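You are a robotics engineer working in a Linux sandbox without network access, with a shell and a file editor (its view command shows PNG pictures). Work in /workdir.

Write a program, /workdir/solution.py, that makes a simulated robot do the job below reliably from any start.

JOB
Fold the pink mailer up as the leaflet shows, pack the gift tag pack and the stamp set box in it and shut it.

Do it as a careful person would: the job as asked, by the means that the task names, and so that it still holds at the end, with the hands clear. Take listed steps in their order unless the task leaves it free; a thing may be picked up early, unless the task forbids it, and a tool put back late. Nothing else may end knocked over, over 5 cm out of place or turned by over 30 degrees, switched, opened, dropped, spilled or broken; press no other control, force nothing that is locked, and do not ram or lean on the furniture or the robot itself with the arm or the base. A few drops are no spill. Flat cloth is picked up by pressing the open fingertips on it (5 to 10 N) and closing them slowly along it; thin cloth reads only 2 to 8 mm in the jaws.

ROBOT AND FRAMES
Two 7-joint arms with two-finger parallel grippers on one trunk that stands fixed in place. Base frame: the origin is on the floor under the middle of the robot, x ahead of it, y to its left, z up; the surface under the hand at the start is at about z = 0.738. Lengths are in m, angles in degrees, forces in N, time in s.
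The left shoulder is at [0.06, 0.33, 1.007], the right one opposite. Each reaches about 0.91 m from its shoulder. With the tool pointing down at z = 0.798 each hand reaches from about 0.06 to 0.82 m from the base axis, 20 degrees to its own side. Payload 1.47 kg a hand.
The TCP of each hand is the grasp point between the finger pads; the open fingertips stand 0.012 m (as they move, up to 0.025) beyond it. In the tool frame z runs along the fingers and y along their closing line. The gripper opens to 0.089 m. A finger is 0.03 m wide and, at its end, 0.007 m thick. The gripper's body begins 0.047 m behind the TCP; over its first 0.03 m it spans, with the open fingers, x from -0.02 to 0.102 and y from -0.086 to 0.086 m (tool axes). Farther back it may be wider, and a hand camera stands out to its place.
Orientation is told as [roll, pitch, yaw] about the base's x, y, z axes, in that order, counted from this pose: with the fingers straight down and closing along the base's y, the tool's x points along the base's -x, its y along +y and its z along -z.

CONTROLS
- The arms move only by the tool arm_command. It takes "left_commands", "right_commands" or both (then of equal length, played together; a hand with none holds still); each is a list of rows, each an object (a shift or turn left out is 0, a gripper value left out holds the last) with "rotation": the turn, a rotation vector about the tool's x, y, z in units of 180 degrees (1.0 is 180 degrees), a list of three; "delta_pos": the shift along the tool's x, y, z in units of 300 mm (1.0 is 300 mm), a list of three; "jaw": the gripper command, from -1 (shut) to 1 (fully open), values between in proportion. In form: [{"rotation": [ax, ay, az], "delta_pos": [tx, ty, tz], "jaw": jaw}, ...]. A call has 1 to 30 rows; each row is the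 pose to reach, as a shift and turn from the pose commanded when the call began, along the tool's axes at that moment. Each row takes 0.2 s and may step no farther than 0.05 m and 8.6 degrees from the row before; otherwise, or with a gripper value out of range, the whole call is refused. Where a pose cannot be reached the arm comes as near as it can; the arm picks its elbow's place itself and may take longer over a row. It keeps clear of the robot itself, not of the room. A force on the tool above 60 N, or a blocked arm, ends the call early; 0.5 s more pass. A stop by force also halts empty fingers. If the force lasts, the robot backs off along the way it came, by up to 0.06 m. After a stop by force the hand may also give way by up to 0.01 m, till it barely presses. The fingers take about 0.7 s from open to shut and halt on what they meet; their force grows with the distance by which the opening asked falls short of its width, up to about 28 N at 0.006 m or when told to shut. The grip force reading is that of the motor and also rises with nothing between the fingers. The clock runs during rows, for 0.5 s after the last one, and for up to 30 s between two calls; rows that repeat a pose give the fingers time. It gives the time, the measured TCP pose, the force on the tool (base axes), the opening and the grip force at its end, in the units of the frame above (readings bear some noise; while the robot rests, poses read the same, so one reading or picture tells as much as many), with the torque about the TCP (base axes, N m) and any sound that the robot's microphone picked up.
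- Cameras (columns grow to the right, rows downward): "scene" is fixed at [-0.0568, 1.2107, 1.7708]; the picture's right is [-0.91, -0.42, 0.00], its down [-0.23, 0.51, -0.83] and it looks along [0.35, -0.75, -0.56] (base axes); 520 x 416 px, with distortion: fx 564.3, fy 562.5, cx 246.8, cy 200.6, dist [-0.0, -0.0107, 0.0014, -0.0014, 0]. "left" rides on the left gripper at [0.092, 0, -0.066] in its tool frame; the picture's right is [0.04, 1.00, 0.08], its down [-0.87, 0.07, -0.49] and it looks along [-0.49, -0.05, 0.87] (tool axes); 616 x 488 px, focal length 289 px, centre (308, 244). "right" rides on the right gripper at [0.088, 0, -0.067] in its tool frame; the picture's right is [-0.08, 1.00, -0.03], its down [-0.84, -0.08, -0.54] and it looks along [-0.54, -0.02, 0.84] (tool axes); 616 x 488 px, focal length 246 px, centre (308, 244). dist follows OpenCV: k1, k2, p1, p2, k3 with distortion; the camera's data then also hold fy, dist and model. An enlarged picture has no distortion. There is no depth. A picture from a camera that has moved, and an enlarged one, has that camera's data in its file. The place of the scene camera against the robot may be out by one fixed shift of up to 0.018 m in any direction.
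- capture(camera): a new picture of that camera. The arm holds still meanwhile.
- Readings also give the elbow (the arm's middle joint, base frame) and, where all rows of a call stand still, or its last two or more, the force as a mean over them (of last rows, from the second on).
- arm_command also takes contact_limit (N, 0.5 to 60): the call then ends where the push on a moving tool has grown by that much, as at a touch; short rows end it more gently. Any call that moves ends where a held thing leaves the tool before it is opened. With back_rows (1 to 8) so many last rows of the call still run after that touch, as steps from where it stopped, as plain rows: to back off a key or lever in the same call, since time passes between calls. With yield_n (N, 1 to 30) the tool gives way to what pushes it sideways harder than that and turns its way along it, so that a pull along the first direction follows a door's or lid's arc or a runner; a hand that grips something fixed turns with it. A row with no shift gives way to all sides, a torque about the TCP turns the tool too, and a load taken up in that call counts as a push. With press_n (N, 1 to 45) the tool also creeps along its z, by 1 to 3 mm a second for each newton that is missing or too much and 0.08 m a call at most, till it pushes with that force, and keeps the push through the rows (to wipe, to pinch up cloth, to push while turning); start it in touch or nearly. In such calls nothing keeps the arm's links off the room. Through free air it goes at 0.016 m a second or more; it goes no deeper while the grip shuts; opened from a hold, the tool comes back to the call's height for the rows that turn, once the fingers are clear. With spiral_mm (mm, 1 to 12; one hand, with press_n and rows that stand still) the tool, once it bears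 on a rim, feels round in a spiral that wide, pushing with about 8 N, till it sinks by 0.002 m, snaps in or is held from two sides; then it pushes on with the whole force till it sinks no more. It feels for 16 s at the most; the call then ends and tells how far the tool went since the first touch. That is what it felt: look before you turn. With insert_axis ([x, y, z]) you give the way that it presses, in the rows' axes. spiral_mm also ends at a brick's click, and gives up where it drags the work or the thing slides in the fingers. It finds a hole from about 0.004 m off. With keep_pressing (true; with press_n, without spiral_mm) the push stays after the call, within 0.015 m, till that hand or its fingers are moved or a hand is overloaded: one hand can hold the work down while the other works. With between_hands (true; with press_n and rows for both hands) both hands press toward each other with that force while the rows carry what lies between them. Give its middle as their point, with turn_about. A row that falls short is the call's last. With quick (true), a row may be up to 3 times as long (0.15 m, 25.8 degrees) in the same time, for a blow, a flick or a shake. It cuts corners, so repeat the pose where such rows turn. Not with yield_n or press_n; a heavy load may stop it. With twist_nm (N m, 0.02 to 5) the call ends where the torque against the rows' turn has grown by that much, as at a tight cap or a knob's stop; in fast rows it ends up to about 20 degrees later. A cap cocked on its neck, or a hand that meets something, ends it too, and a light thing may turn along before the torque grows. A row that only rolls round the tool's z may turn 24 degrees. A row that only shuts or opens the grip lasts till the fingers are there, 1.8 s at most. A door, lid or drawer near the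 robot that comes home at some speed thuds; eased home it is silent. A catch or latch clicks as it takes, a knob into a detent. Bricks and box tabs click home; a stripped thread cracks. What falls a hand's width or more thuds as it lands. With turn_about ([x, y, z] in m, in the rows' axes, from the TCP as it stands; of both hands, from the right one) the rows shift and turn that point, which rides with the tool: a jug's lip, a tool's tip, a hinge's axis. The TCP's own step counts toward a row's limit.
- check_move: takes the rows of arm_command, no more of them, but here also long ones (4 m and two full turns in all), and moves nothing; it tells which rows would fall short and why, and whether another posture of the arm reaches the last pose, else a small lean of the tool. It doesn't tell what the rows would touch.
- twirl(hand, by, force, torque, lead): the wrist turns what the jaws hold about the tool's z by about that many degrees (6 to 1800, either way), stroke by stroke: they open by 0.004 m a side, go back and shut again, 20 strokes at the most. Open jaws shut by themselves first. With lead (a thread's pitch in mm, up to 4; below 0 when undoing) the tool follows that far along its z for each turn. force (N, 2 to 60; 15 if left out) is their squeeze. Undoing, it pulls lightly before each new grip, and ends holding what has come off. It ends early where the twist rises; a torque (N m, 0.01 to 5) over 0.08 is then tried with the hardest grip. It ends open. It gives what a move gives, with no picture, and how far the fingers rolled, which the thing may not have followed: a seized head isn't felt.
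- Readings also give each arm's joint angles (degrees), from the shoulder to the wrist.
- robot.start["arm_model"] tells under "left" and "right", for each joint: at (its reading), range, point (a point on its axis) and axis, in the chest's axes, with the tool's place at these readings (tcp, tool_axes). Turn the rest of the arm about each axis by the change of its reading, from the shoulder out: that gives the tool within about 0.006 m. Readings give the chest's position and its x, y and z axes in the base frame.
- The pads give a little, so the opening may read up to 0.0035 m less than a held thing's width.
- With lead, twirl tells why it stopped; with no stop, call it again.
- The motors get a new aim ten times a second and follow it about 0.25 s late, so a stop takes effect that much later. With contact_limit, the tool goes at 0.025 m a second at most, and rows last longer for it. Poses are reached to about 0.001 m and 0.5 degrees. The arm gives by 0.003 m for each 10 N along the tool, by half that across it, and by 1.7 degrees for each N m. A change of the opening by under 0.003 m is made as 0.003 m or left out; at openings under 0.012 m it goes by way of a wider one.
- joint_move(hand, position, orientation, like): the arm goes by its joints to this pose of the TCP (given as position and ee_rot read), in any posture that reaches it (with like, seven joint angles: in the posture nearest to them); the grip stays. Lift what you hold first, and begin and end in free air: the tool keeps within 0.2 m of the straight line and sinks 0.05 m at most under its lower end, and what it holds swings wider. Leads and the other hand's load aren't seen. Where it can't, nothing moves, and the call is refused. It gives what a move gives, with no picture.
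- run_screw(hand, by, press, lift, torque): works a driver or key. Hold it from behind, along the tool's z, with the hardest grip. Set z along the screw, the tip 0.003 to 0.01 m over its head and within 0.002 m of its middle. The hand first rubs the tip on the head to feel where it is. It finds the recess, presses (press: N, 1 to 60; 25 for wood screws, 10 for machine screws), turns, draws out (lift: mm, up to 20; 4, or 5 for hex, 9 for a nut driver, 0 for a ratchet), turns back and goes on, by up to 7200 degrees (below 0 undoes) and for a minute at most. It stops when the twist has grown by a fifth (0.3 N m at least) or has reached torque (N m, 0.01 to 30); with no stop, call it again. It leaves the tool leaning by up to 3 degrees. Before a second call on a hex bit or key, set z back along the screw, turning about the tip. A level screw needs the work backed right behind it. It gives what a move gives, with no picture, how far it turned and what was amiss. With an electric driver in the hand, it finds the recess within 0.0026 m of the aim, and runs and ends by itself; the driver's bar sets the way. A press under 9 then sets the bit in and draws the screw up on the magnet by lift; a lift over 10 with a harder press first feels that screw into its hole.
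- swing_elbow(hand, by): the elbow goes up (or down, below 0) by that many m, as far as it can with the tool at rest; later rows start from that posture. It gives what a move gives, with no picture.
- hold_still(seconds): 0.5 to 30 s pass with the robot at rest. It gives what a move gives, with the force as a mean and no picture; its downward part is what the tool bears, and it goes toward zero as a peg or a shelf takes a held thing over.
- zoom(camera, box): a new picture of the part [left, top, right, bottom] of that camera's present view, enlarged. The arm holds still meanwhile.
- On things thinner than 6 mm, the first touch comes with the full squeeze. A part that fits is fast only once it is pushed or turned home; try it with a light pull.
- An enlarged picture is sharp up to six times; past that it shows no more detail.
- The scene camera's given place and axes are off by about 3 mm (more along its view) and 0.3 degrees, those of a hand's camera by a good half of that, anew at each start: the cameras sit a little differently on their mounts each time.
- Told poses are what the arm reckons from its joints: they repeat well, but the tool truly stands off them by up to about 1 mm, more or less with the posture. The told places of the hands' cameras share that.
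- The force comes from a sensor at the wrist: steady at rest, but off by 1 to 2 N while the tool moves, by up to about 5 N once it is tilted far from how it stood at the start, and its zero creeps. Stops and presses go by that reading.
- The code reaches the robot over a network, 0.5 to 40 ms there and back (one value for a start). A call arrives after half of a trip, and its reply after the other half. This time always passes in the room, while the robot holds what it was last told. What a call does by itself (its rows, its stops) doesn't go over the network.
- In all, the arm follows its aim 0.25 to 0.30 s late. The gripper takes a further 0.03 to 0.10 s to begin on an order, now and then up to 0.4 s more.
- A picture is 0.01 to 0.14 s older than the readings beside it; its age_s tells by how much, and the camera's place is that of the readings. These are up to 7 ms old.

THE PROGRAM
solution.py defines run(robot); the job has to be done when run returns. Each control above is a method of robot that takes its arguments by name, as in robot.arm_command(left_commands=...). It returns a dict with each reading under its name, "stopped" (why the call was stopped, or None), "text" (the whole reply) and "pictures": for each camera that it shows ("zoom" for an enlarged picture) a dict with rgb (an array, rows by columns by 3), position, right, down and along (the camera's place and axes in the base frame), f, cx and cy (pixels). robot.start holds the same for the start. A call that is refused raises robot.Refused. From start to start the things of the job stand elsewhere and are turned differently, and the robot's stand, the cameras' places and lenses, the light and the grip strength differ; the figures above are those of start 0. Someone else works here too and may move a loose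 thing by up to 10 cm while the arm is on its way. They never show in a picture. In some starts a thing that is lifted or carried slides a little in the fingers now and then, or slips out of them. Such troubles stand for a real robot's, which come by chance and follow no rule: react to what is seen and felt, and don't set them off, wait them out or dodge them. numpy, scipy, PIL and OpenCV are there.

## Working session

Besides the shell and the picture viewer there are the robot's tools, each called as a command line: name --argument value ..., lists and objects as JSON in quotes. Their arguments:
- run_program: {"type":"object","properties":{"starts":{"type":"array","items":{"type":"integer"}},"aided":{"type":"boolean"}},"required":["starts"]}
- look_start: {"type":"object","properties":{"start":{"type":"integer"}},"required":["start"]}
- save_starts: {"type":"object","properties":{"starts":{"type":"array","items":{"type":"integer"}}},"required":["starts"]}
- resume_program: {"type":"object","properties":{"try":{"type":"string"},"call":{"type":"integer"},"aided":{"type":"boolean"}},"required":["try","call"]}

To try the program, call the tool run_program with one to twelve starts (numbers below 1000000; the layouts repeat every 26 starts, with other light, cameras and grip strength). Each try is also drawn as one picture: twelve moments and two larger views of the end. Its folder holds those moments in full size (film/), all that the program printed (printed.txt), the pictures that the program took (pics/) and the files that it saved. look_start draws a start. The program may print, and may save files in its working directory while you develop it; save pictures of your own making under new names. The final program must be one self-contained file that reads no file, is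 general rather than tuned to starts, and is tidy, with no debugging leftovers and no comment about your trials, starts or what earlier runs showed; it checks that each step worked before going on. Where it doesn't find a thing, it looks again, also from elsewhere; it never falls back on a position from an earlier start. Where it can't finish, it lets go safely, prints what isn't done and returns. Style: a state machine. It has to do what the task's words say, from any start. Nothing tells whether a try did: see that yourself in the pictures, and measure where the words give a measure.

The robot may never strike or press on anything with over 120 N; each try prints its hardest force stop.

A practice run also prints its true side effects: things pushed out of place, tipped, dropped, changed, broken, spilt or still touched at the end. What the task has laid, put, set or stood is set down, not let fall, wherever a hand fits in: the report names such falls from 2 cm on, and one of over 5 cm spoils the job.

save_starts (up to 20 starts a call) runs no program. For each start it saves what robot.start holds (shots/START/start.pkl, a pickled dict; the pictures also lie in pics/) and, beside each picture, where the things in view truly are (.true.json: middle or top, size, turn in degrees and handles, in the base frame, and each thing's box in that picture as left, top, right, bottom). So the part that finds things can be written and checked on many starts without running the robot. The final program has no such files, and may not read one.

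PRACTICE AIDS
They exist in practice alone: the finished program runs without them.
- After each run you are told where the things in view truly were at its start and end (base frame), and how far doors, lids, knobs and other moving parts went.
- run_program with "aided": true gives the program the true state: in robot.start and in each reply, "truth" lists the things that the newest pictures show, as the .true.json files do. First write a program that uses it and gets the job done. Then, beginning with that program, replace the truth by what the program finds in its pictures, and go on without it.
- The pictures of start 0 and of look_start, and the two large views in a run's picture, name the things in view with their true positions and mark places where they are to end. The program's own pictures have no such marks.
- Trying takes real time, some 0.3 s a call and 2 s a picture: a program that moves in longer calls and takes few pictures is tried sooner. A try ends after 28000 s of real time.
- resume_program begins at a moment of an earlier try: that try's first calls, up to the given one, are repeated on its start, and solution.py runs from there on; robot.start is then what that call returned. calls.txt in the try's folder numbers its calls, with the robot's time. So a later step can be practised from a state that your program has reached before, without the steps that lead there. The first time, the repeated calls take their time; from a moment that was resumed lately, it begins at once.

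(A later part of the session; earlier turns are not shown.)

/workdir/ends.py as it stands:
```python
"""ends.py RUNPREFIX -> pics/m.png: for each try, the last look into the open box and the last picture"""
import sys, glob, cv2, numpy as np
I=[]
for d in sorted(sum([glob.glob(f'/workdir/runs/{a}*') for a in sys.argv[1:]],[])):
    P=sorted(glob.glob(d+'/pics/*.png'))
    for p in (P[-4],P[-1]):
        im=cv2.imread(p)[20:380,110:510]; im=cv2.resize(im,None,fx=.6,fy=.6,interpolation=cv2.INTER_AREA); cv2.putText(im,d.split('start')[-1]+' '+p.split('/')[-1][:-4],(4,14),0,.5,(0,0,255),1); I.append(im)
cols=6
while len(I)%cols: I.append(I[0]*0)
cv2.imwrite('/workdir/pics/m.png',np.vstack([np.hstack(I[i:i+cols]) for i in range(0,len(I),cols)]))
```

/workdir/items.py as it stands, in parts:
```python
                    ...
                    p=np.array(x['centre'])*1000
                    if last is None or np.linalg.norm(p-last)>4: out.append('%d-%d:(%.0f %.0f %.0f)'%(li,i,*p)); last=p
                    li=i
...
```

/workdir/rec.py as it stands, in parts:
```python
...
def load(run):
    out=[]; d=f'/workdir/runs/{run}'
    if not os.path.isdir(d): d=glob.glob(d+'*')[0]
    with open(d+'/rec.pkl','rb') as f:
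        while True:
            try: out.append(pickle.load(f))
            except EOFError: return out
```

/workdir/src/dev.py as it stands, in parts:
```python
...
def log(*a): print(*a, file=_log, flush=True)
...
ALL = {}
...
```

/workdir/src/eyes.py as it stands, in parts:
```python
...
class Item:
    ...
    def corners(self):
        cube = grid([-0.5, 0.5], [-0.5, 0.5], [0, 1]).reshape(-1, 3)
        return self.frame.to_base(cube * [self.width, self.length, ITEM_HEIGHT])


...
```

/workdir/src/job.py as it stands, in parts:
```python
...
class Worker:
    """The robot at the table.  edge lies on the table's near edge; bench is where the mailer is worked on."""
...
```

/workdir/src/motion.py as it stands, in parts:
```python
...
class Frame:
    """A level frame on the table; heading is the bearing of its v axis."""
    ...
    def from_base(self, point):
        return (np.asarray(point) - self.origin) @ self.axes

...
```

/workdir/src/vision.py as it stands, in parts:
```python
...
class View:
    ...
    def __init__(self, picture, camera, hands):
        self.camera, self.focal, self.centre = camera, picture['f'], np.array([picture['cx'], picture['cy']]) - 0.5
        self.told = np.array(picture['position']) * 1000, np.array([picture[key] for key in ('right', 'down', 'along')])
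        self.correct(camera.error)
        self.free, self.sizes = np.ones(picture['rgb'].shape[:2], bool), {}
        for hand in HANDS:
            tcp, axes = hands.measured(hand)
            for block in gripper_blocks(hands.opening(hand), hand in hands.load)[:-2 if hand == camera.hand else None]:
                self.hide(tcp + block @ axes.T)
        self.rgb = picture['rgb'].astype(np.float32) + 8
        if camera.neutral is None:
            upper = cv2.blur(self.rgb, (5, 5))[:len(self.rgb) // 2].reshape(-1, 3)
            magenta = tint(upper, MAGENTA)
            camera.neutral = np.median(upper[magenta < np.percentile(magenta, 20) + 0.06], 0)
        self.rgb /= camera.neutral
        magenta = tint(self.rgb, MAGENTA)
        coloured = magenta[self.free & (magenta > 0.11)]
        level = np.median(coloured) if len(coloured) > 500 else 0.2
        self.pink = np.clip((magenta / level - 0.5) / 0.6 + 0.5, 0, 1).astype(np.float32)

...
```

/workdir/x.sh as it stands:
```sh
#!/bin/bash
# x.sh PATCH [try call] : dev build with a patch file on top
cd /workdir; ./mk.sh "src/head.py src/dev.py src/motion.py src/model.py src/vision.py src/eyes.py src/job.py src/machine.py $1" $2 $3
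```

View /workdir/pics/m.png

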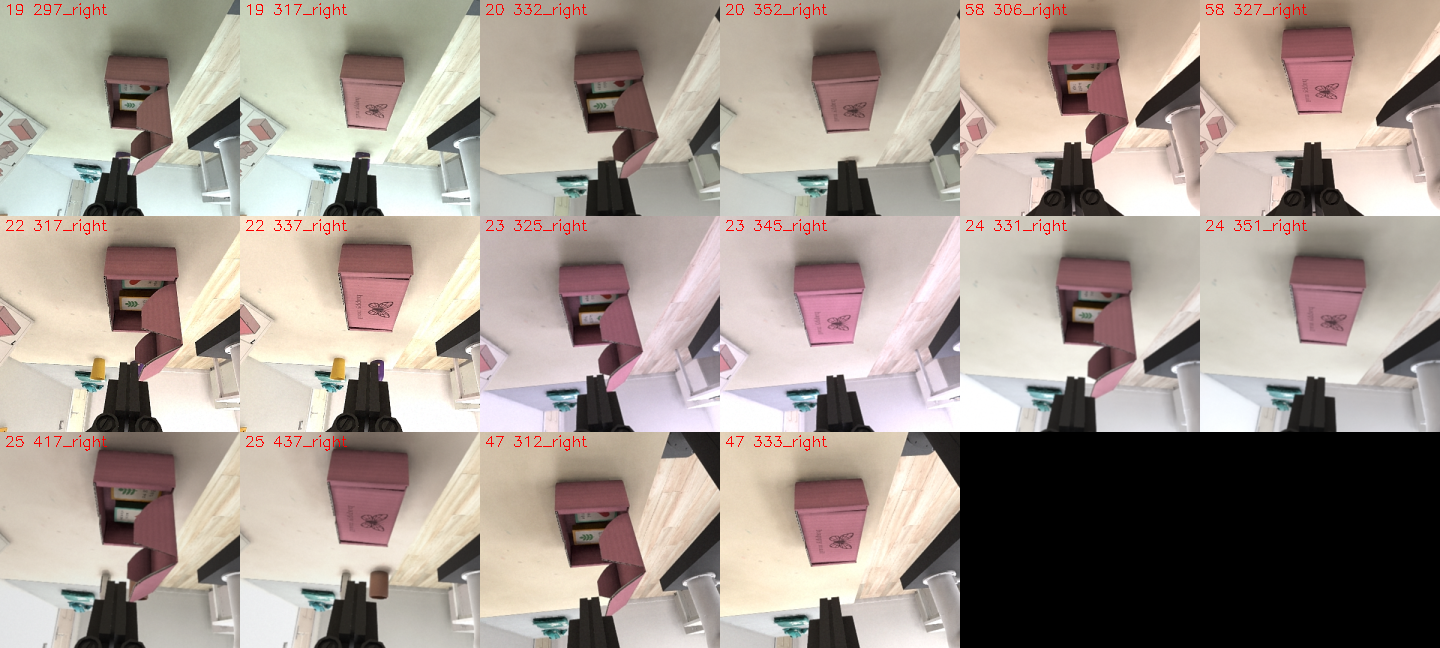

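run_program --starts '[78,79,80,81,82,83,87,88]'

```text
start 78: the program ran to its end; ended at 506 s after 354 calls; force stops 0; side effects: none; picture: runs/079_start78/film.png
truly, at the start (base frame, m): pink mailer middle [0.609, -0.11, 0.74], turned 74.0 degrees; gift tag pack middle [0.43, -0.35, 0.747], turned -62.0 degrees; pink mailer inside top [0.606, -0.109, 0.741], turned 74.0 degrees; stamp set box middle [0.556, 0.264, 0.747], turned -21.0 degrees; pink mailer right lid wing middle [0.475, 0.032, 0.74], turned to 0.0 degrees (shut 90.0, open 0.0); pink mailer left lid wing middle [0.421, -0.16, 0.74], turned to 0.0 degrees (shut 90.0, open 0.0); pink mailer right back ear middle [0.559, 0.017, 0.74], turned to 0.0 degrees (shut 90.0, open 0.0); pink mailer left back ear middle [0.5, -0.192, 0.74], turned to 0.0 degrees (shut 90.0, open 0.0); pink mailer tuck flap middle [0.372, -0.043, 0.74], turned to -0.0 degrees (shut 90.0, open 0.0); pink mailer lid middle [0.448, -0.064, 0.74], turned to -0.0 degrees (shut 90.0, open 0.0); pink mailer left inner wall middle [0.559, -0.289, 0.74], turned to 0.0 degrees (shut 90.0, open 0.0); pink mailer left wall top middle [0.568, -0.257, 0.74], turned to 0.0 degrees (shut 90.0, open 0.0); pink mailer right inner wall middle [0.66, 0.069, 0.74], turned to 0.0 degrees (shut 90.0, open 0.0); pink mailer right wall top middle [0.651, 0.037, 0.74], turned to 0.0 degrees (shut 90.0, open 0.0); pink mailer left outer wall middle [0.577, -0.224, 0.74], turned to -0.0 degrees (shut 90.0, open 0.0); pink mailer back wall middle [0.528, -0.087, 0.74], turned to -0.0 degrees (shut 90.0, open 0.0)
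truly, at the end (base frame, m): pink mailer right wall top middle [0.517, 0.0, 0.801], turned to 87.6 degrees (shut 90.0, open 0.0); pink mailer left wall top middle [0.491, -0.169, 0.801], turned to 91.9 degrees (shut 90.0, open 0.0); pink mailer right lid wing middle [0.515, -0.009, 0.776], turned to 93.2 degrees (shut 90.0, open 0.0); pink mailer right outer wall middle [0.517, 0.003, 0.771], turned to 89.5 degrees (shut 90.0, open 0.0); pink mailer right inner wall middle [0.516, -0.004, 0.771], turned to 91.7 degrees (shut 90.0, open 0.0); pink mailer left lid wing middle [0.491, -0.159, 0.776], turned to 93.3 degrees (shut 90.0, open 0.0); pink mailer left outer wall middle [0.49, -0.172, 0.771], turned to 89.6 degrees (shut 90.0, open 0.0); pink mailer left inner wall middle [0.491, -0.165, 0.771], turned to 87.4 degrees (shut 90.0, open 0.0); pink mailer lid middle [0.504, -0.084, 0.799], turned to 91.3 degrees (shut 90.0, open 0.0); pink mailer front wall middle [0.558, -0.093, 0.77], turned to 89.2 degrees (shut 90.0, open 0.0); pink mailer back wall middle [0.451, -0.076, 0.771], turned to 91.2 degrees (shut 90.0, open 0.0); mailer leaflet middle [0.899, -0.238, 0.871], turned -95.0 degrees
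truly, parts that move: pink mailer right lid wing turns from 90 (shut) to 0 (open) degrees: 0 at the start, 0 to 163 on the way, 93.2 at the end; pink mailer left lid wing turns from 90 (shut) to 0 (open) degrees: 0 at the start, 0 to 164.2 on the way, 93.3 at the end; pink mailer right back ear turns from 90 (shut) to 0 (open) degrees: 0 at the start, -28.7 to 145.1 on the way, 89.5 at the end; pink mailer left back ear turns from 90 (shut) to 0 (open) degrees: 0 at the start, -28.7 to 146.8 on the way, 89.5 at the end; pink mailer tuck flap turns from 90 (shut) to 0 (open) degrees: -0 at the start, -0 to 120.4 on the way, 88.2 at the end; pink mailer lid turns from 90 (shut) to 0 (open) degrees: -0 at the start, -2.3 to 91.3 on the way, 91.3 at the end; pink mailer left inner wall turns from 90 (shut) to 0 (open) degrees: 0 at the start, 0 to 107 on the way, 87.4 at the end; pink mailer left wall top turns from 90 (shut) to 0 (open) degrees: 0 at the start, -0.4 to 96.9 on the way, 91.9 at the end
While packing the items: the gift tag pack is no longer where it was
The mailer is folded, packed and shut.

start 79: the program ran to its end; ended at 464 s after 313 calls; force stops 0; side effects: none; picture: runs/079_start79/film.png
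truly, at the start (base frame, m): pink mailer middle [0.556, -0.149, 0.74], turned -10.0 degrees; gift tag pack middle [0.514, 0.158, 0.748], turned -67.0 degrees; pink mailer inside top [0.557, -0.145, 0.742], turned -10.0 degrees; stamp set box middle [0.399, -0.398, 0.748], turned 104.0 degrees; pink mailer left front ear middle [0.435, -0.212, 0.74], turned to -0.0 degrees (shut 90.0, open 0.0); pink mailer front wall middle [0.542, -0.232, 0.74], turned to 0.0 degrees (shut 90.0, open 0.0); pink mailer left outer wall middle [0.439, -0.128, 0.74], turned to -0.0 degrees (shut 90.0, open 0.0); pink mailer left wall top middle [0.406, -0.122, 0.74], turned to 0.0 degrees (shut 90.0, open 0.0); pink mailer left lid wing middle [0.487, 0.034, 0.74], turned to 0.0 degrees (shut 90.0, open 0.0); pink mailer left inner wall middle [0.373, -0.117, 0.74], turned to 0.0 degrees (shut 90.0, open 0.0); pink mailer left back ear middle [0.464, -0.048, 0.74], turned to 0.0 degrees (shut 90.0, open 0.0); glue bottle middle [0.512, -0.55, 0.826], turned -128.0 degrees; pink mailer right front ear middle [0.649, -0.249, 0.74], turned to -0.0 degrees (shut 90.0, open 0.0); pink mailer lid middle [0.585, 0.016, 0.74], turned to -0.0 degrees (shut 90.0, open 0.0); pink mailer back wall middle [0.571, -0.065, 0.74], turned to -0.0 degrees (shut 90.0, open 0.0); pink mailer tuck flap middle [0.599, 0.094, 0.74], turned to -0.0 degrees (shut 90.0, open 0.0)
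truly, at the end (base frame, m): pink mailer right wall top middle [0.519, -0.004, 0.801], turned to 92.7 degrees (shut 90.0, open 0.0); pink mailer left wall top middle [0.483, -0.171, 0.801], turned to 92.6 degrees (shut 90.0, open 0.0); pink mailer right lid wing middle [0.516, -0.013, 0.777], turned to 92.1 degrees (shut 90.0, open 0.0); pink mailer left lid wing middle [0.484, -0.162, 0.777], turned to 92.2 degrees (shut 90.0, open 0.0); pink mailer right outer wall middle [0.52, -0.001, 0.771], turned to 89.6 degrees (shut 90.0, open 0.0); pink mailer left outer wall middle [0.483, -0.174, 0.771], turned to 89.6 degrees (shut 90.0, open 0.0); pink mailer right inner wall middle [0.518, -0.008, 0.771], turned to 86.6 degrees (shut 90.0, open 0.0); pink mailer left inner wall middle [0.484, -0.167, 0.771], turned to 86.8 degrees (shut 90.0, open 0.0); pink mailer lid middle [0.501, -0.088, 0.799], turned to 91.3 degrees (shut 90.0, open 0.0); pink mailer front wall middle [0.554, -0.099, 0.771], turned to 89.2 degrees (shut 90.0, open 0.0); pink mailer back wall middle [0.449, -0.076, 0.771], turned to 91.2 degrees (shut 90.0, open 0.0); glue bottle middle [0.512, -0.55, 0.826], turned -128.0 degrees; water mister middle [0.359, -0.607, 0.851], turned -44.0 degrees; mailer leaflet middle [0.88, -0.243, 0.872], turned -112.0 degrees
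truly, parts that move: pink mailer left front ear turns from 90 (shut) to 0 (open) degrees: -0 at the start, -33.5 to 152.4 on the way, 89.5 at the end; pink mailer front wall turns from 90 (shut) to 0 (open) degrees: 0 at the start, 0 to 148.3 on the way, 89.2 at the end; pink mailer left outer wall turns from 90 (shut) to 0 (open) degrees: -0 at the start, -0 to 90.4 on the way, 89.6 at the end; pink mailer left wall top turns from 90 (shut) to 0 (open) degrees: 0 at the start, -0.4 to 96.9 on the way, 92.6 at the end; pink mailer left lid wing turns from 90 (shut) to 0 (open) degrees: 0 at the start, 0 to 161.9 on the way, 92.2 at the end; pink mailer left inner wall turns from 90 (shut) to 0 (open) degrees: 0 at the start, 0 to 102.4 on the way, 86.8 at the end; pink mailer left back ear turns from 90 (shut) to 0 (open) degrees: 0 at the start, -37.5 to 145.5 on the way, 89.5 at the end; pink mailer right front ear turns from 90 (shut) to 0 (open) degrees: -0 at the start, -33.5 to 149.2 on the way, 89.5 at the end
The mailer is folded, packed and shut.

start 80: the program ran to its end; ended at 485 s after 328 calls; force stops 0; side effects: none; picture: runs/079_start80/film.png
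truly, at the start (base frame, m): pink mailer middle [0.619, -0.13, 0.746], turned 112.0 degrees; gift tag pack middle [0.545, 0.209, 0.752], turned 163.0 degrees; pink mailer inside top [0.616, -0.131, 0.747], turned 112.0 degrees; stamp set box middle [0.476, -0.396, 0.753], turned -103.0 degrees; pink mailer left lid wing middle [0.502, -0.285, 0.746], turned to 0.0 degrees (shut 90.0, open 0.0); pink mailer right inner wall middle [0.549, 0.043, 0.746], turned to 0.0 degrees (shut 90.0, open 0.0); pink mailer left back ear middle [0.584, -0.262, 0.746], turned to 0.0 degrees (shut 90.0, open 0.0); pink mailer tuck flap middle [0.391, -0.223, 0.746], turned to -0.0 degrees (shut 90.0, open 0.0); pink mailer lid middle [0.464, -0.193, 0.746], turned to -0.0 degrees (shut 90.0, open 0.0); pink mailer right wall top middle [0.561, 0.012, 0.746], turned to 0.0 degrees (shut 90.0, open 0.0); pink mailer right back ear middle [0.501, -0.061, 0.746], turned to 0.0 degrees (shut 90.0, open 0.0); pink mailer right outer wall middle [0.574, -0.019, 0.746], turned to -0.0 degrees (shut 90.0, open 0.0); pink mailer back wall middle [0.541, -0.162, 0.746], turned to -0.0 degrees (shut 90.0, open 0.0); pink mailer right lid wing middle [0.426, -0.101, 0.746], turned to 0.0 degrees (shut 90.0, open 0.0); pink mailer left wall top middle [0.677, -0.271, 0.746], turned to 0.0 degrees (shut 90.0, open 0.0); pink mailer left outer wall middle [0.664, -0.24, 0.746], turned to -0.0 degrees (shut 90.0, open 0.0)
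truly, at the end (base frame, m): pink mailer right wall top middle [0.501, -0.046, 0.807], turned to 91.5 degrees (shut 90.0, open 0.0); pink mailer left wall top middle [0.473, -0.214, 0.807], turned to 92.8 degrees (shut 90.0, open 0.0); pink mailer left lid wing middle [0.473, -0.205, 0.782], turned to 93.2 degrees (shut 90.0, open 0.0); pink mailer right lid wing middle [0.499, -0.056, 0.782], turned to 95.0 degrees (shut 90.0, open 0.0); pink mailer left outer wall middle [0.472, -0.218, 0.777], turned to 89.6 degrees (shut 90.0, open 0.0); pink mailer right outer wall middle [0.502, -0.043, 0.777], turned to 89.6 degrees (shut 90.0, open 0.0); pink mailer right inner wall middle [0.501, -0.05, 0.777], turned to 87.9 degrees (shut 90.0, open 0.0); pink mailer left inner wall middle [0.474, -0.211, 0.777], turned to 86.5 degrees (shut 90.0, open 0.0); pink mailer lid middle [0.487, -0.13, 0.804], turned to 91.4 degrees (shut 90.0, open 0.0); pink mailer front wall middle [0.541, -0.139, 0.776], turned to 89.3 degrees (shut 90.0, open 0.0); pink mailer back wall middle [0.434, -0.121, 0.776], turned to 91.1 degrees (shut 90.0, open 0.0); glue bottle middle [0.673, 0.374, 0.832], turned -141.0 degrees
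truly, parts that move: pink mailer left lid wing turns from 90 (shut) to 0 (open) degrees: 0 at the start, 0 to 164.1 on the way, 93.2 at the end; pink mailer right inner wall turns from 90 (shut) to 0 (open) degrees: 0 at the start, 0 to 105.6 on the way, 87.9 at the end; pink mailer left back ear turns from 90 (shut) to 0 (open) degrees: 0 at the start, -28 to 146.2 on the way, 89.5 at the end; pink mailer tuck flap turns from 90 (shut) to 0 (open) degrees: -0 at the start, -0 to 122.2 on the way, 88.2 at the end; pink mailer lid turns from 90 (shut) to 0 (open) degrees: -0 at the start, -1.9 to 91.4 on the way, 91.4 at the end; pink mailer right wall top turns from 90 (shut) to 0 (open) degrees: 0 at the start, 0 to 99.1 on the way, 91.5 at the end; pink mailer right back ear turns from 90 (shut) to 0 (open) degrees: 0 at the start, -28 to 147.3 on the way, 89.5 at the end; pink mailer right outer wall turns from 90 (shut) to 0 (open) degrees: -0 at the start, -0 to 90.4 on the way, 89.6 at the end
The mailer is folded, packed and shut.

start 81: the program ran to its end; ended at 423 s after 287 calls; force stops 0; side effects: none; picture: runs/079_start81/film.png
truly, at the start (base frame, m): pink mailer middle [0.525, 0.125, 0.746], turned -121.0 degrees; gift tag pack middle [0.447, 0.398, 0.753], turned -24.0 degrees; pink mailer inside top [0.529, 0.123, 0.747], turned -121.0 degrees; stamp set box middle [0.597, -0.212, 0.753], turned -97.0 degrees; pink mailer right inner wall middle [0.429, -0.034, 0.746], turned to 0.0 degrees (shut 90.0, open 0.0); pink mailer right wall top middle [0.446, -0.005, 0.746], turned to 0.0 degrees (shut 90.0, open 0.0); pink mailer right outer wall middle [0.464, 0.024, 0.746], turned to -0.0 degrees (shut 90.0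, open 0.0); pink mailer right back ear middle [0.54, -0.011, 0.746], turned to 0.0 degrees (shut 90.0, open 0.0); pink mailer right lid wing middle [0.617, -0.046, 0.746], turned to 0.0 degrees (shut 90.0, open 0.0); pink mailer right front ear middle [0.398, 0.075, 0.746], turned to -0.0 degrees (shut 90.0, open 0.0); pink mailer front wall middle [0.453, 0.169, 0.746], turned to 0.0 degrees (shut 90.0, open 0.0); pink mailer back wall middle [0.598, 0.082, 0.746], turned to -0.0 degrees (shut 90.0, open 0.0); pink mailer left front ear middle [0.51, 0.261, 0.746], turned to -0.0 degrees (shut 90.0, open 0.0); pink mailer lid middle [0.669, 0.039, 0.746], turned to -0.0 degrees (shut 90.0, open 0.0); pink mailer left outer wall middle [0.587, 0.227, 0.746], turned to -0.0 degrees (shut 90.0, open 0.0); pink mailer left wall top middle [0.604, 0.256, 0.746], turned to 0.0 degrees (shut 90.0, open 0.0)
truly, at the end (base frame, m): pink mailer left wall top middle [0.513, 0.0, 0.807], turned to 88.6 degrees (shut 90.0, open 0.0); pink mailer right wall top middle [0.472, 0.166, 0.807], turned to 91.7 degrees (shut 90.0, open 0.0); pink mailer left lid wing middle [0.509, 0.01, 0.782], turned to 94.9 degrees (shut 90.0, open 0.0); pink mailer left outer wall middle [0.514, -0.003, 0.777], turned to 89.5 degrees (shut 90.0, open 0.0); pink mailer left inner wall middle [0.512, 0.004, 0.777], turned to 90.8 degrees (shut 90.0, open 0.0); pink mailer right lid wing middle [0.474, 0.156, 0.782], turned to 93.9 degrees (shut 90.0, open 0.0); pink mailer right outer wall middle [0.472, 0.169, 0.777], turned to 89.6 degrees (shut 90.0, open 0.0); pink mailer right inner wall middle [0.473, 0.162, 0.777], turned to 87.6 degrees (shut 90.0, open 0.0); pink mailer lid middle [0.492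, 0.083, 0.805], turned to 91.3 degrees (shut 90.0, open 0.0); pink mailer front wall middle [0.545, 0.096, 0.776], turned to 89.2 degrees (shut 90.0, open 0.0); pink mailer back wall middle [0.441, 0.07, 0.777], turned to 91.2 degrees (shut 90.0, open 0.0); glue bottle middle [0.441, 0.562, 0.832], turned -147.0 degrees; mailer leaflet middle [0.884, 0.086, 0.877], turned -73.0 degrees
truly, parts that move: pink mailer right inner wall turns from 90 (shut) to 0 (open) degrees: 0 at the start, 0 to 107.7 on the way, 87.6 at the end; pink mailer right wall top turns from 90 (shut) to 0 (open) degrees: 0 at the start, -0.4 to 97 on the way, 91.7 at the end; pink mailer right outer wall turns from 90 (shut) to 0 (open) degrees: -0 at the start, -0 to 90.4 on the way, 89.6 at the end; pink mailer right back ear turns from 90 (shut) to 0 (open) degrees: 0 at the start, -30.4 to 146.1 on the way, 89.5 at the end; pink mailer right lid wing turns from 90 (shut) to 0 (open) degrees: 0 at the start, 0 to 163.9 on the way, 93.9 at the end; pink mailer right front ear turns from 90 (shut) to 0 (open) degrees: -0 at the start, -33.5 to 152.6 on the way, 89.5 at the end; pink mailer front wall turns from 90 (shut) to 0 (open) degrees: 0 at the start, 0 to 148.3 on the way, 89.2 at the end; pink mailer back wall turns from 90 (shut) to 0 (open) degrees: -0 at the start, -0 to 149.1 on the way, 91.2 at the end
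The mailer is folded, packed and shut.

start 82: the program ran to its end; ended at 466 s after 314 calls; force stops 0; side effects: none; picture: runs/079_start82/film.png
truly, at the start (base frame, m): pink mailer middle [0.527, -0.131, 0.746], turned -134.0 degrees; gift tag pack middle [0.607, 0.136, 0.753], turned -5.0 degrees; pink mailer inside top [0.53, -0.133, 0.748], turned -134.0 degrees; stamp set box middle [0.472, -0.491, 0.753], turned -173.0 degrees; pink mailer right lid wing middle [0.579, -0.319, 0.746], turned to 0.0 degrees (shut 90.0, open 0.0); pink mailer right back ear middle [0.511, -0.267, 0.746], turned to 0.0 degrees (shut 90.0, open 0.0); pink mailer right inner wall middle [0.398, -0.264, 0.746], turned to 0.0 degrees (shut 90.0, open 0.0); pink mailer right wall top middle [0.421, -0.241, 0.746], turned to 0.0 degrees (shut 90.0, open 0.0); pink mailer right outer wall middle [0.444, -0.216, 0.746], turned to -0.0 degrees (shut 90.0, open 0.0); pink mailer front wall middle [0.466, -0.072, 0.746], turned to 0.0 degrees (shut 90.0, open 0.0); water mister middle [0.36, -0.643, 0.857], turned -63.0 degrees; pink mailer left front ear middle [0.543, 0.005, 0.746], turned to -0.0 degrees (shut 90.0, open 0.0); pink mailer right front ear middle [0.392, -0.151, 0.746], turned to -0.0 degrees (shut 90.0, open 0.0); pink mailer lid middle [0.647, -0.247, 0.746], turned to -0.0 degrees (shut 90.0, open 0.0); pink mailer back wall middle [0.588, -0.19, 0.746], turned to -0.0 degrees (shut 90.0, open 0.0); pink mailer tuck flap middle [0.704, -0.302, 0.746], turned to -0.0 degrees (shut 90.0, open 0.0)
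truly, at the end (base frame, m): pink mailer right wall top middle [0.505, -0.067, 0.807], turned to 92.0 degrees (shut 90.0, open 0.0); pink mailer left wall top middle [0.477, -0.235, 0.807], turned to 92.6 degrees (shut 90.0, open 0.0); pink mailer right lid wing middle [0.502, -0.077, 0.782], turned to 95.3 degrees (shut 90.0, open 0.0); pink mailer left lid wing middle [0.478, -0.226, 0.782], turned to 93.2 degrees (shut 90.0, open 0.0); pink mailer right outer wall middle [0.506, -0.064, 0.777], turned to 89.6 degrees (shut 90.0, open 0.0); pink mailer left outer wall middle [0.477, -0.239, 0.777], turned to 89.6 degrees (shut 90.0, open 0.0); pink mailer right inner wall middle [0.504, -0.071, 0.777], turned to 87.3 degrees (shut 90.0, open 0.0); pink mailer left inner wall middle [0.478, -0.232, 0.777], turned to 86.8 degrees (shut 90.0, open 0.0); pink mailer lid middle [0.491, -0.151, 0.805], turned to 91.3 degrees (shut 90.0, open 0.0); pink mailer front wall middle [0.545, -0.16, 0.776], turned to 89.2 degrees (shut 90.0, open 0.0); pink mailer back wall middle [0.439, -0.143, 0.777], turned to 91.2 degrees (shut 90.0, open 0.0); water mister middle [0.36, -0.643, 0.857], turned -63.0 degrees; plastic cup middle [0.605, 0.335, 0.795], turned -91.0 degrees
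truly, parts that move: pink mailer right lid wing turns from 90 (shut) to 0 (open) degrees: 0 at the start, 0 to 167.9 on the way, 95.3 at the end; pink mailer right back ear turns from 90 (shut) to 0 (open) degrees: 0 at the start, -36.6 to 146.9 on the way, 89.5 at the end; pink mailer right inner wall turns from 90 (shut) to 0 (open) degrees: 0 at the start, 0 to 106.3 on the way, 87.3 at the end; pink mailer right wall top turns from 90 (shut) to 0 (open) degrees: 0 at the start, -0.4 to 99 on the way, 92 at the end; pink mailer right outer wall turns from 90 (shut) to 0 (open) degrees: -0 at the start, -0 to 90.4 on the way, 89.6 at the end; pink mailer front wall turns from 90 (shut) to 0 (open) degrees: 0 at the start, 0 to 149 on the way, 89.2 at the end; pink mailer left front ear turns from 90 (shut) to 0 (open) degrees: -0 at the start, -36.5 to 153.4 on the way, 89.5 at the end; pink mailer right front ear turns from 90 (shut) to 0 (open) degrees: -0 at the start, -36.5 to 153.9 on the way, 89.5 at the end
While packing the items: the gift tag pack is no longer where it was
The mailer is folded, packed and shut.

start 83: the program ran to its end; ended at 437 s after 300 calls; force stops 0; side effects: none; picture: runs/079_start83/film.png
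truly, at the start (base frame, m): pink mailer middle [0.579, -0.221, 0.74], turned -34.0 degrees; gift tag pack middle [0.467, 0.153, 0.747], turned -99.0 degrees; pink mailer inside top [0.581, -0.218, 0.742], turned -34.0 degrees; stamp set box middle [0.427, -0.426, 0.747], turned 29.0 degrees; plastic cup middle [0.331, -0.561, 0.789], turned 85.0 degrees; glue bottle middle [0.461, -0.648, 0.826], turned -65.0 degrees; pink mailer left lid wing middle [0.59, -0.027, 0.74], turned to 0.0 degrees (shut 90.0, open 0.0); pink mailer left back ear middle [0.535, -0.092, 0.74], turned to 0.0 degrees (shut 90.0, open 0.0); pink mailer left inner wall middle [0.424, -0.118, 0.74], turned to 0.0 degrees (shut 90.0, open 0.0); pink mailer left wall top middle [0.452, -0.136, 0.74], turned to 0.0 degrees (shut 90.0, open 0.0); pink mailer left outer wall middle [0.48, -0.155, 0.74], turned to -0.0 degrees (shut 90.0, open 0.0); pink mailer front wall middle [0.532, -0.291, 0.74], turned to 0.0 degrees (shut 90.0, open 0.0); pink mailer right front ear middle [0.623, -0.351, 0.74], turned to -0.0 degrees (shut 90.0, open 0.0); pink mailer lid middle [0.672, -0.082, 0.74], turned to -0.0 degrees (shut 90.0, open 0.0); pen pot middle [0.53, 0.333, 0.791], turned -54.0 degrees; pink mailer left front ear middle [0.442, -0.23, 0.74], turned to -0.0 degrees (shut 90.0, open 0.0)
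truly, at the end (base frame, m): pink mailer right wall top middle [0.502, -0.087, 0.801], turned to 89.6 degrees (shut 90.0, open 0.0); pink mailer left wall top middle [0.488, -0.257, 0.801], turned to 90.5 degrees (shut 90.0, open 0.0); pink mailer right lid wing middle [0.5, -0.096, 0.777], turned to 91.8 degrees (shut 90.0, open 0.0); pink mailer right outer wall middle [0.502, -0.084, 0.771], turned to 89.5 degrees (shut 90.0, open 0.0); pink mailer left lid wing middle [0.488, -0.248, 0.777], turned to 92.5 degrees (shut 90.0, open 0.0); pink mailer left outer wall middle [0.487, -0.26, 0.771], turned to 89.5 degrees (shut 90.0, open 0.0); pink mailer right inner wall middle [0.501, -0.091, 0.771], turned to 89.7 degrees (shut 90.0, open 0.0); pink mailer left inner wall middle [0.488, -0.253, 0.771], turned to 88.8 degrees (shut 90.0, open 0.0); pink mailer lid middle [0.494, -0.172, 0.799], turned to 91.3 degrees (shut 90.0, open 0.0); pink mailer front wall middle [0.549, -0.177, 0.77], turned to 89.2 degrees (shut 90.0, open 0.0); pink mailer back wall middle [0.441, -0.168, 0.771], turned to 91.2 degrees (shut 90.0, open 0.0); plastic cup middle [0.331, -0.561, 0.789], turned 85.0 degrees; glue bottle middle [0.461, -0.648, 0.826], turned -65.0 degrees; pen pot middle [0.53, 0.333, 0.791], turned -54.0 degrees
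truly, parts that move: pink mailer left lid wing turns from 90 (shut) to 0 (open) degrees: 0 at the start, 0 to 164.3 on the way, 92.5 at the end; pink mailer left back ear turns from 90 (shut) to 0 (open) degrees: 0 at the start, -35.8 to 146.7 on the way, 89.5 at the end; pink mailer left inner wall turns from 90 (shut) to 0 (open) degrees: 0 at the start, 0 to 105.3 on the way, 88.8 at the end; pink mailer left wall top turns from 90 (shut) to 0 (open) degrees: 0 at the start, -0.4 to 97.9 on the way, 90.5 at the end; pink mailer left outer wall turns from 90 (shut) to 0 (open) degrees: -0 at the start, -0 to 90.4 on the way, 89.5 at the end; pink mailer front wall turns from 90 (shut) to 0 (open) degrees: 0 at the start, 0 to 147 on the way, 89.2 at the end; pink mailer right front ear turns from 90 (shut) to 0 (open) degrees: -0 at the start, -27.9 to 152.4 on the way, 89.5 at the end; pink mailer lid turns from 90 (shut) to 0 (open) degrees: -0 at the start, -1.4 to 91.3 on the way, 91.3 at the end
The mailer is folded, packed and shut.

start 87: the program ran to its end; ended at 428 s after 282 calls; force stops 0; side effects: none; picture: runs/079_start87/film.png
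truly, at the start (base frame, m): pink mailer middle [0.491, 0.041, 0.749], turned -118.0 degrees; gift tag pack middle [0.519, 0.318, 0.756], turned -125.0 degrees; pink mailer inside top [0.495, 0.039, 0.75], turned -118.0 degrees; stamp set box middle [0.607, -0.276, 0.755], turned -50.0 degrees; pink mailer left front ear middle [0.47, 0.176, 0.749], turned to -0.0 degrees (shut 90.0, open 0.0); pink mailer left inner wall middle [0.579, 0.205, 0.749], turned to 0.0 degrees (shut 90.0, open 0.0); pink mailer left wall top middle [0.564, 0.176, 0.749], turned to 0.0 degrees (shut 90.0, open 0.0); pink mailer left outer wall middle [0.548, 0.146, 0.749], turned to -0.0 degrees (shut 90.0, open 0.0); pink mailer front wall middle [0.417, 0.081, 0.749], turned to 0.0 degrees (shut 90.0, open 0.0); pink mailer left back ear middle [0.616, 0.097, 0.749], turned to 0.0 degrees (shut 90.0, open 0.0); pink mailer back wall middle [0.566, 0.001, 0.749], turned to -0.0 degrees (shut 90.0, open 0.0); pink mailer right front ear middle [0.367, -0.015, 0.749], turned to -0.0 degrees (shut 90.0, open 0.0); pink mailer left lid wing middle [0.686, 0.049, 0.749], turned to 0.0 degrees (shut 90.0, open 0.0); pink mailer right outer wall middle [0.435, -0.064, 0.749], turned to -0.0 degrees (shut 90.0, open 0.0); pink mailer lid middle [0.639, -0.038, 0.749], turned to -0.0 degrees (shut 90.0, open 0.0); pink mailer right wall top middle [0.419, -0.094, 0.749], turned to 0.0 degrees (shut 90.0, open 0.0)
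truly, at the end (base frame, m): pink mailer left wall top middle [0.521, -0.071, 0.81], turned to 92.7 degrees (shut 90.0, open 0.0); pink mailer right wall top middle [0.502, 0.098, 0.81], turned to 92.3 degrees (shut 90.0, open 0.0); pink mailer left lid wing middle [0.519, -0.062, 0.785], turned to 92.9 degrees (shut 90.0, open 0.0); pink mailer right lid wing middle [0.502, 0.089, 0.785], turned to 93.1 degrees (shut 90.0, open 0.0); pink mailer right outer wall middle [0.501, 0.102, 0.78], turned to 89.6 degrees (shut 90.0, open 0.0); pink mailer left outer wall middle [0.522, -0.074, 0.78], turned to 89.6 degrees (shut 90.0, open 0.0); pink mailer left inner wall middle [0.521, -0.067, 0.78], turned to 86.6 degrees (shut 90.0, open 0.0); pink mailer right inner wall middle [0.502, 0.094, 0.78], turned to 87.0 degrees (shut 90.0, open 0.0); pink mailer lid middle [0.511, 0.014, 0.807], turned to 91.3 degrees (shut 90.0, open 0.0); pink mailer front wall middle [0.566, 0.02, 0.779], turned to 89.2 degrees (shut 90.0, open 0.0); pink mailer back wall middle [0.459, 0.007, 0.779], turned to 91.2 degrees (shut 90.0, open 0.0); water mister middle [0.762, -0.429, 0.86], turned 155.0 degrees
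truly, parts that move: pink mailer left front ear turns from 90 (shut) to 0 (open) degrees: -0 at the start, -33.3 to 150.6 on the way, 89.5 at the end; pink mailer left inner wall turns from 90 (shut) to 0 (open) degrees: 0 at the start, 0 to 106.9 on the way, 86.6 at the end; pink mailer left wall top turns from 90 (shut) to 0 (open) degrees: 0 at the start, -0.3 to 98.9 on the way, 92.7 at the end; pink mailer left outer wall turns from 90 (shut) to 0 (open) degrees: -0 at the start, -0 to 90.4 on the way, 89.6 at the end; pink mailer front wall turns from 90 (shut) to 0 (open) degrees: 0 at the start, 0 to 148.3 on the way, 89.2 at the end; pink mailer left back ear turns from 90 (shut) to 0 (open) degrees: 0 at the start, -28.9 to 147.8 on the way, 89.5 at the end; pink mailer back wall turns from 90 (shut) to 0 (open) degrees: -0 at the start, -0 to 148.7 on the way, 91.2 at the end; pink mailer right front ear turns from 90 (shut) to 0 (open) degrees: -0 at the start, -33.3 to 148.5 on the way, 89.5 at the end
The mailer is folded, packed and shut.

start 88: the program ran to its end; ended at 497 s after 322 calls; force stops 0; side effects: none; picture: runs/079_start88/film.png
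truly, at the start (base frame, m): pink mailer middle [0.684, 0.129, 0.742], turned 67.0 degrees; gift tag pack middle [0.649, -0.167, 0.748], turned 44.0 degrees; pink mailer inside top [0.68, 0.13, 0.743], turned 67.0 degrees; stamp set box middle [0.543, 0.376, 0.749], turned -17.0 degrees; pink mailer left inner wall middle [0.612, -0.043, 0.742], turned to 0.0 degrees (shut 90.0, open 0.0); pink mailer tuck flap middle [0.457, 0.224, 0.742], turned to -0.0 degrees (shut 90.0, open 0.0); pink mailer left back ear middle [0.565, 0.06, 0.742], turned to 0.0 degrees (shut 90.0, open 0.0); pink mailer left wall top middle [0.625, -0.012, 0.742], turned to 0.0 degrees (shut 90.0, open 0.0); pink mailer left lid wing middle [0.491, 0.102, 0.742], turned to 0.0 degrees (shut 90.0, open 0.0); pink mailer left outer wall middle [0.638, 0.019, 0.742], turned to -0.0 degrees (shut 90.0, open 0.0); pink mailer lid middle [0.53, 0.193, 0.742], turned to -0.0 degrees (shut 90.0, open 0.0); pink mailer right lid wing middle [0.568, 0.285, 0.742], turned to 0.0 degrees (shut 90.0, open 0.0); glue bottle middle [0.584, -0.387, 0.828], turned -172.0 degrees; pink mailer left front ear middle [0.719, -0.004, 0.742], turned to -0.0 degrees (shut 90.0, open 0.0); pink mailer back wall middle [0.606, 0.161, 0.742], turned to -0.0 degrees (shut 90.0, open 0.0); pink mailer right back ear middle [0.65, 0.261, 0.742], turned to 0.0 degrees (shut 90.0, open 0.0)
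truly, at the end (base frame, m): pink mailer left wall top middle [0.56, 0.047, 0.803], turned to 87.1 degrees (shut 90.0, open 0.0); pink mailer right wall top middle [0.533, 0.216, 0.803], turned to 87.2 degrees (shut 90.0, open 0.0); pink mailer left lid wing middle [0.558, 0.056, 0.778], turned to 92.5 degrees (shut 90.0, open 0.0); pink mailer left outer wall middle [0.56, 0.044, 0.773], turned to 89.6 degrees (shut 90.0, open 0.0); pink mailer right lid wing middle [0.534, 0.206, 0.778], turned to 93.0 degrees (shut 90.0, open 0.0); pink mailer right outer wall middle [0.533, 0.219, 0.773], turned to 89.6 degrees (shut 90.0, open 0.0); pink mailer left inner wall middle [0.559, 0.051, 0.773], turned to 92.3 degrees (shut 90.0, open 0.0); pink mailer right inner wall middle [0.534, 0.212, 0.773], turned to 92.1 degrees (shut 90.0, open 0.0); pink mailer lid middle [0.546, 0.132, 0.8], turned to 91.3 degrees (shut 90.0, open 0.0); pink mailer front wall middle [0.6, 0.14, 0.772], turned to 89.2 degrees (shut 90.0, open 0.0); pink mailer back wall middle [0.494, 0.123, 0.772], turned to 91.2 degrees (shut 90.0, open 0.0); glue bottle middle [0.584, -0.387, 0.828], turned -172.0 degrees; water mister middle [0.803, -0.342, 0.853], turned -115.0 degrees
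truly, parts that move: pink mailer left inner wall turns from 90 (shut) to 0 (open) degrees: 0 at the start, 0 to 107.8 on the way, 92.3 at the end; pink mailer tuck flap turns from 90 (shut) to 0 (open) degrees: -0 at the start, -0 to 121.1 on the way, 88.3 at the end; pink mailer left back ear turns from 90 (shut) to 0 (open) degrees: 0 at the start, -28 to 148.9 on the way, 89.5 at the end; pink mailer left wall top turns from 90 (shut) to 0 (open) degrees: 0 at the start, -0.4 to 99.2 on the way, 87.1 at the end; pink mailer left lid wing turns from 90 (shut) to 0 (open) degrees: 0 at the start, 0 to 163.4 on the way, 92.5 at the end; pink mailer left outer wall turns from 90 (shut) to 0 (open) degrees: -0 at the start, -0 to 90.4 on the way, 89.6 at the end; pink mailer lid turns from 90 (shut) to 0 (open) degrees: -0 at the start, -2.2 to 91.3 on the way, 91.3 at the end; pink mailer right lid wing turns from 90 (shut) to 0 (open) degrees: 0 at the start, 0 to 162.4 on the way, 93 at the end
The mailer is folded, packed and shut.
```

```bash
cd /workdir; python3 ends.py 079
```

```text
(no output)
```

View /workdir/pics/m.png

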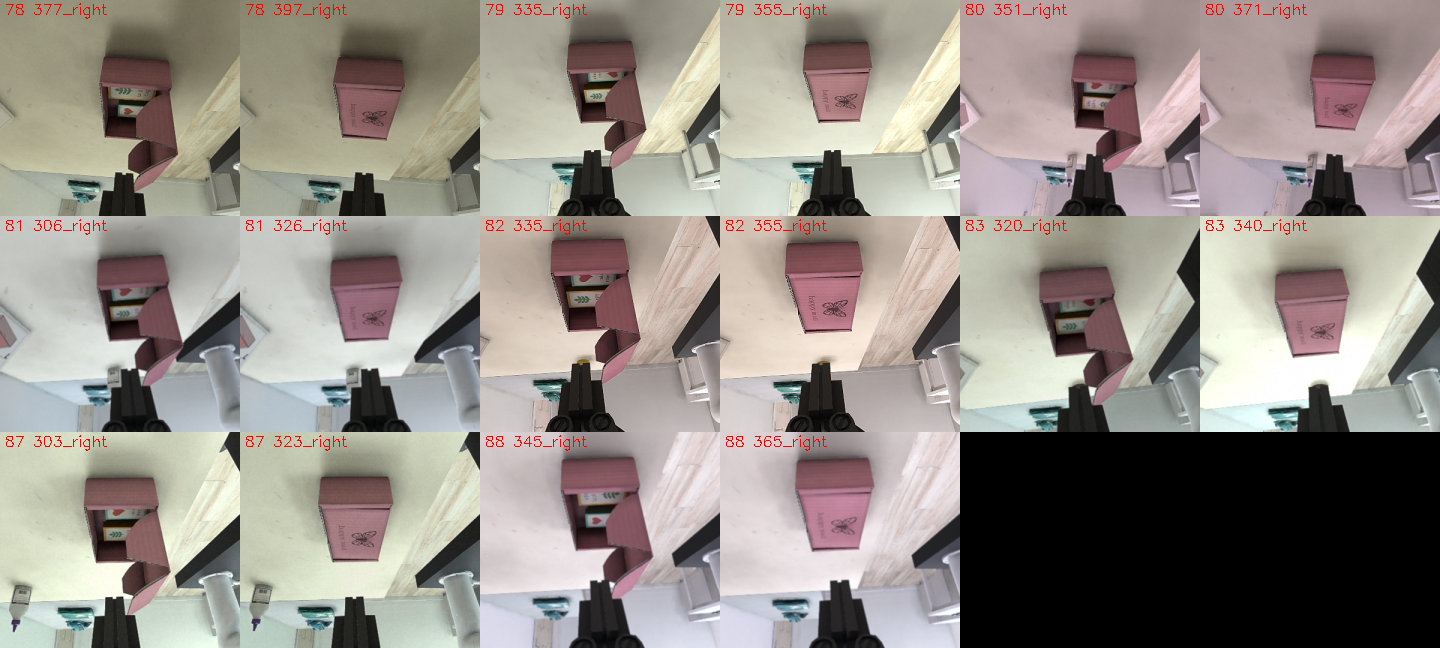

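```bash
cd /workdir && cat > lost.py <<'E'
"""lost.py RUN.. : the close looks at items (camera low and away from the box) and the pictures from above"""
import sys, glob, json, cv2, numpy as np
I=[]
for r in sys.argv[1:]:
    for j in sorted(glob.glob(f'/workdir/runs/{r}/pics/*.json')):
        if 'true' in j or 'scene' in j or '/000_' in j: continue
        d=json.load(open(j)); p=d['position']; a=d['along']
        if p[2]<.93 and a[2]<-.7:
            im=cv2.resize(cv2.imread(j[:-4]+'png'),None,fx=.36,fy=.36,interpolation=cv2.INTER_AREA); cv2.putText(im,r[9:]+' '+j.split('/')[-1][:5]+' %.0f %.0f'%(p[0]*1e3,p[1]*1e3),(4,14),0,.45,(0,0,255),1); I.append(im)
while len(I)%6: I.append(I[0]*0)
cv2.imwrite('/workdir/pics/m.png',np.vstack([np.hstack(I[i:i+6]) for i in range(0,len(I),6)])); print(len(I))
E
python3 lost.py 079_start78 079_start82
```

```text
24
```

View /workdir/pics/m.png

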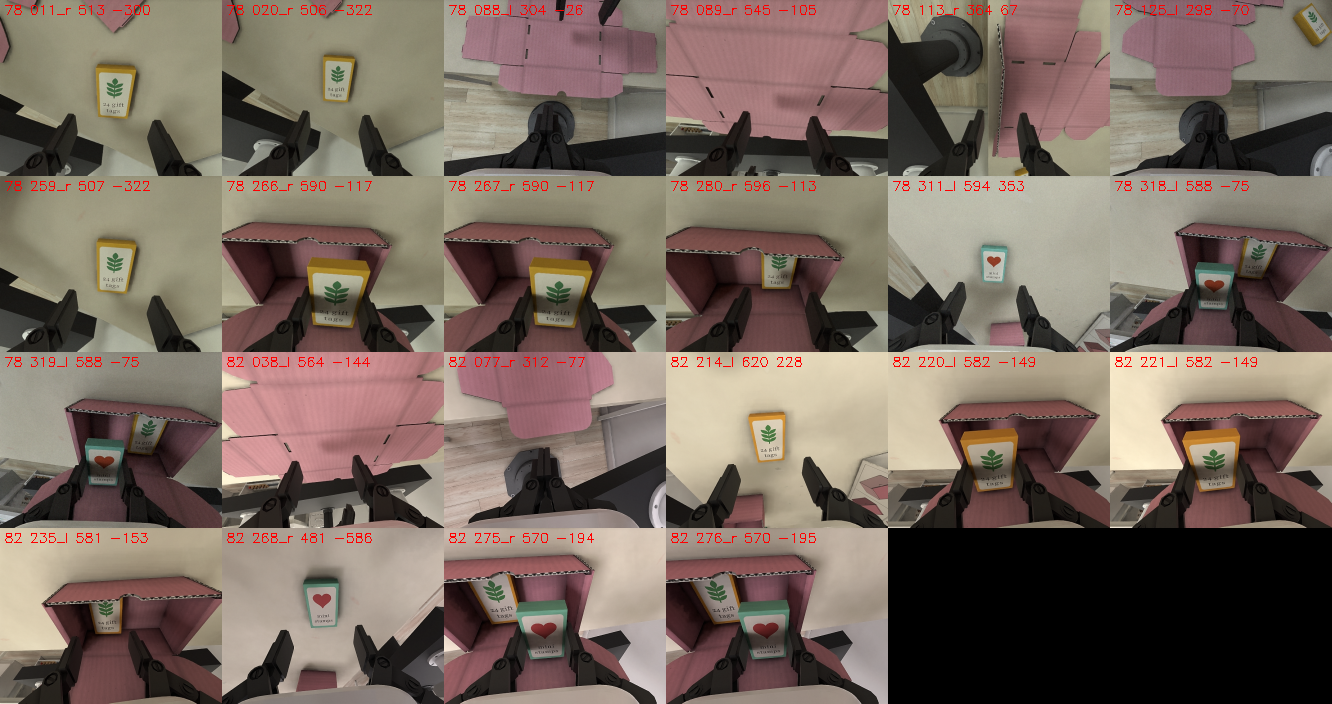

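```bash
cd /workdir; cat > src/xs.py <<'E'
_li = Worker.look_inside
def li(self, name):
    f = self.frame; _li(self, name); it = self.items[name]; t = ALL[name]; m = ALL['pink mailer']
    T = Frame(np.array(m['centre']) * 1000, m['yaw'] - 90)
    log('  inside', name in self.packed, it and (f.from_base(it.corners()).min(0), f.from_base(it.corners()).max(0)), 'true', T.from_base(np.array(t['centre']) * 1000), t['size'], 'frame err', T.from_base(f.origin))
    if len(self.packed) == 2: raise RuntimeError('stop')
Worker.look_inside = li
E
./x.sh src/xs.py
```

```text
(no output)
```

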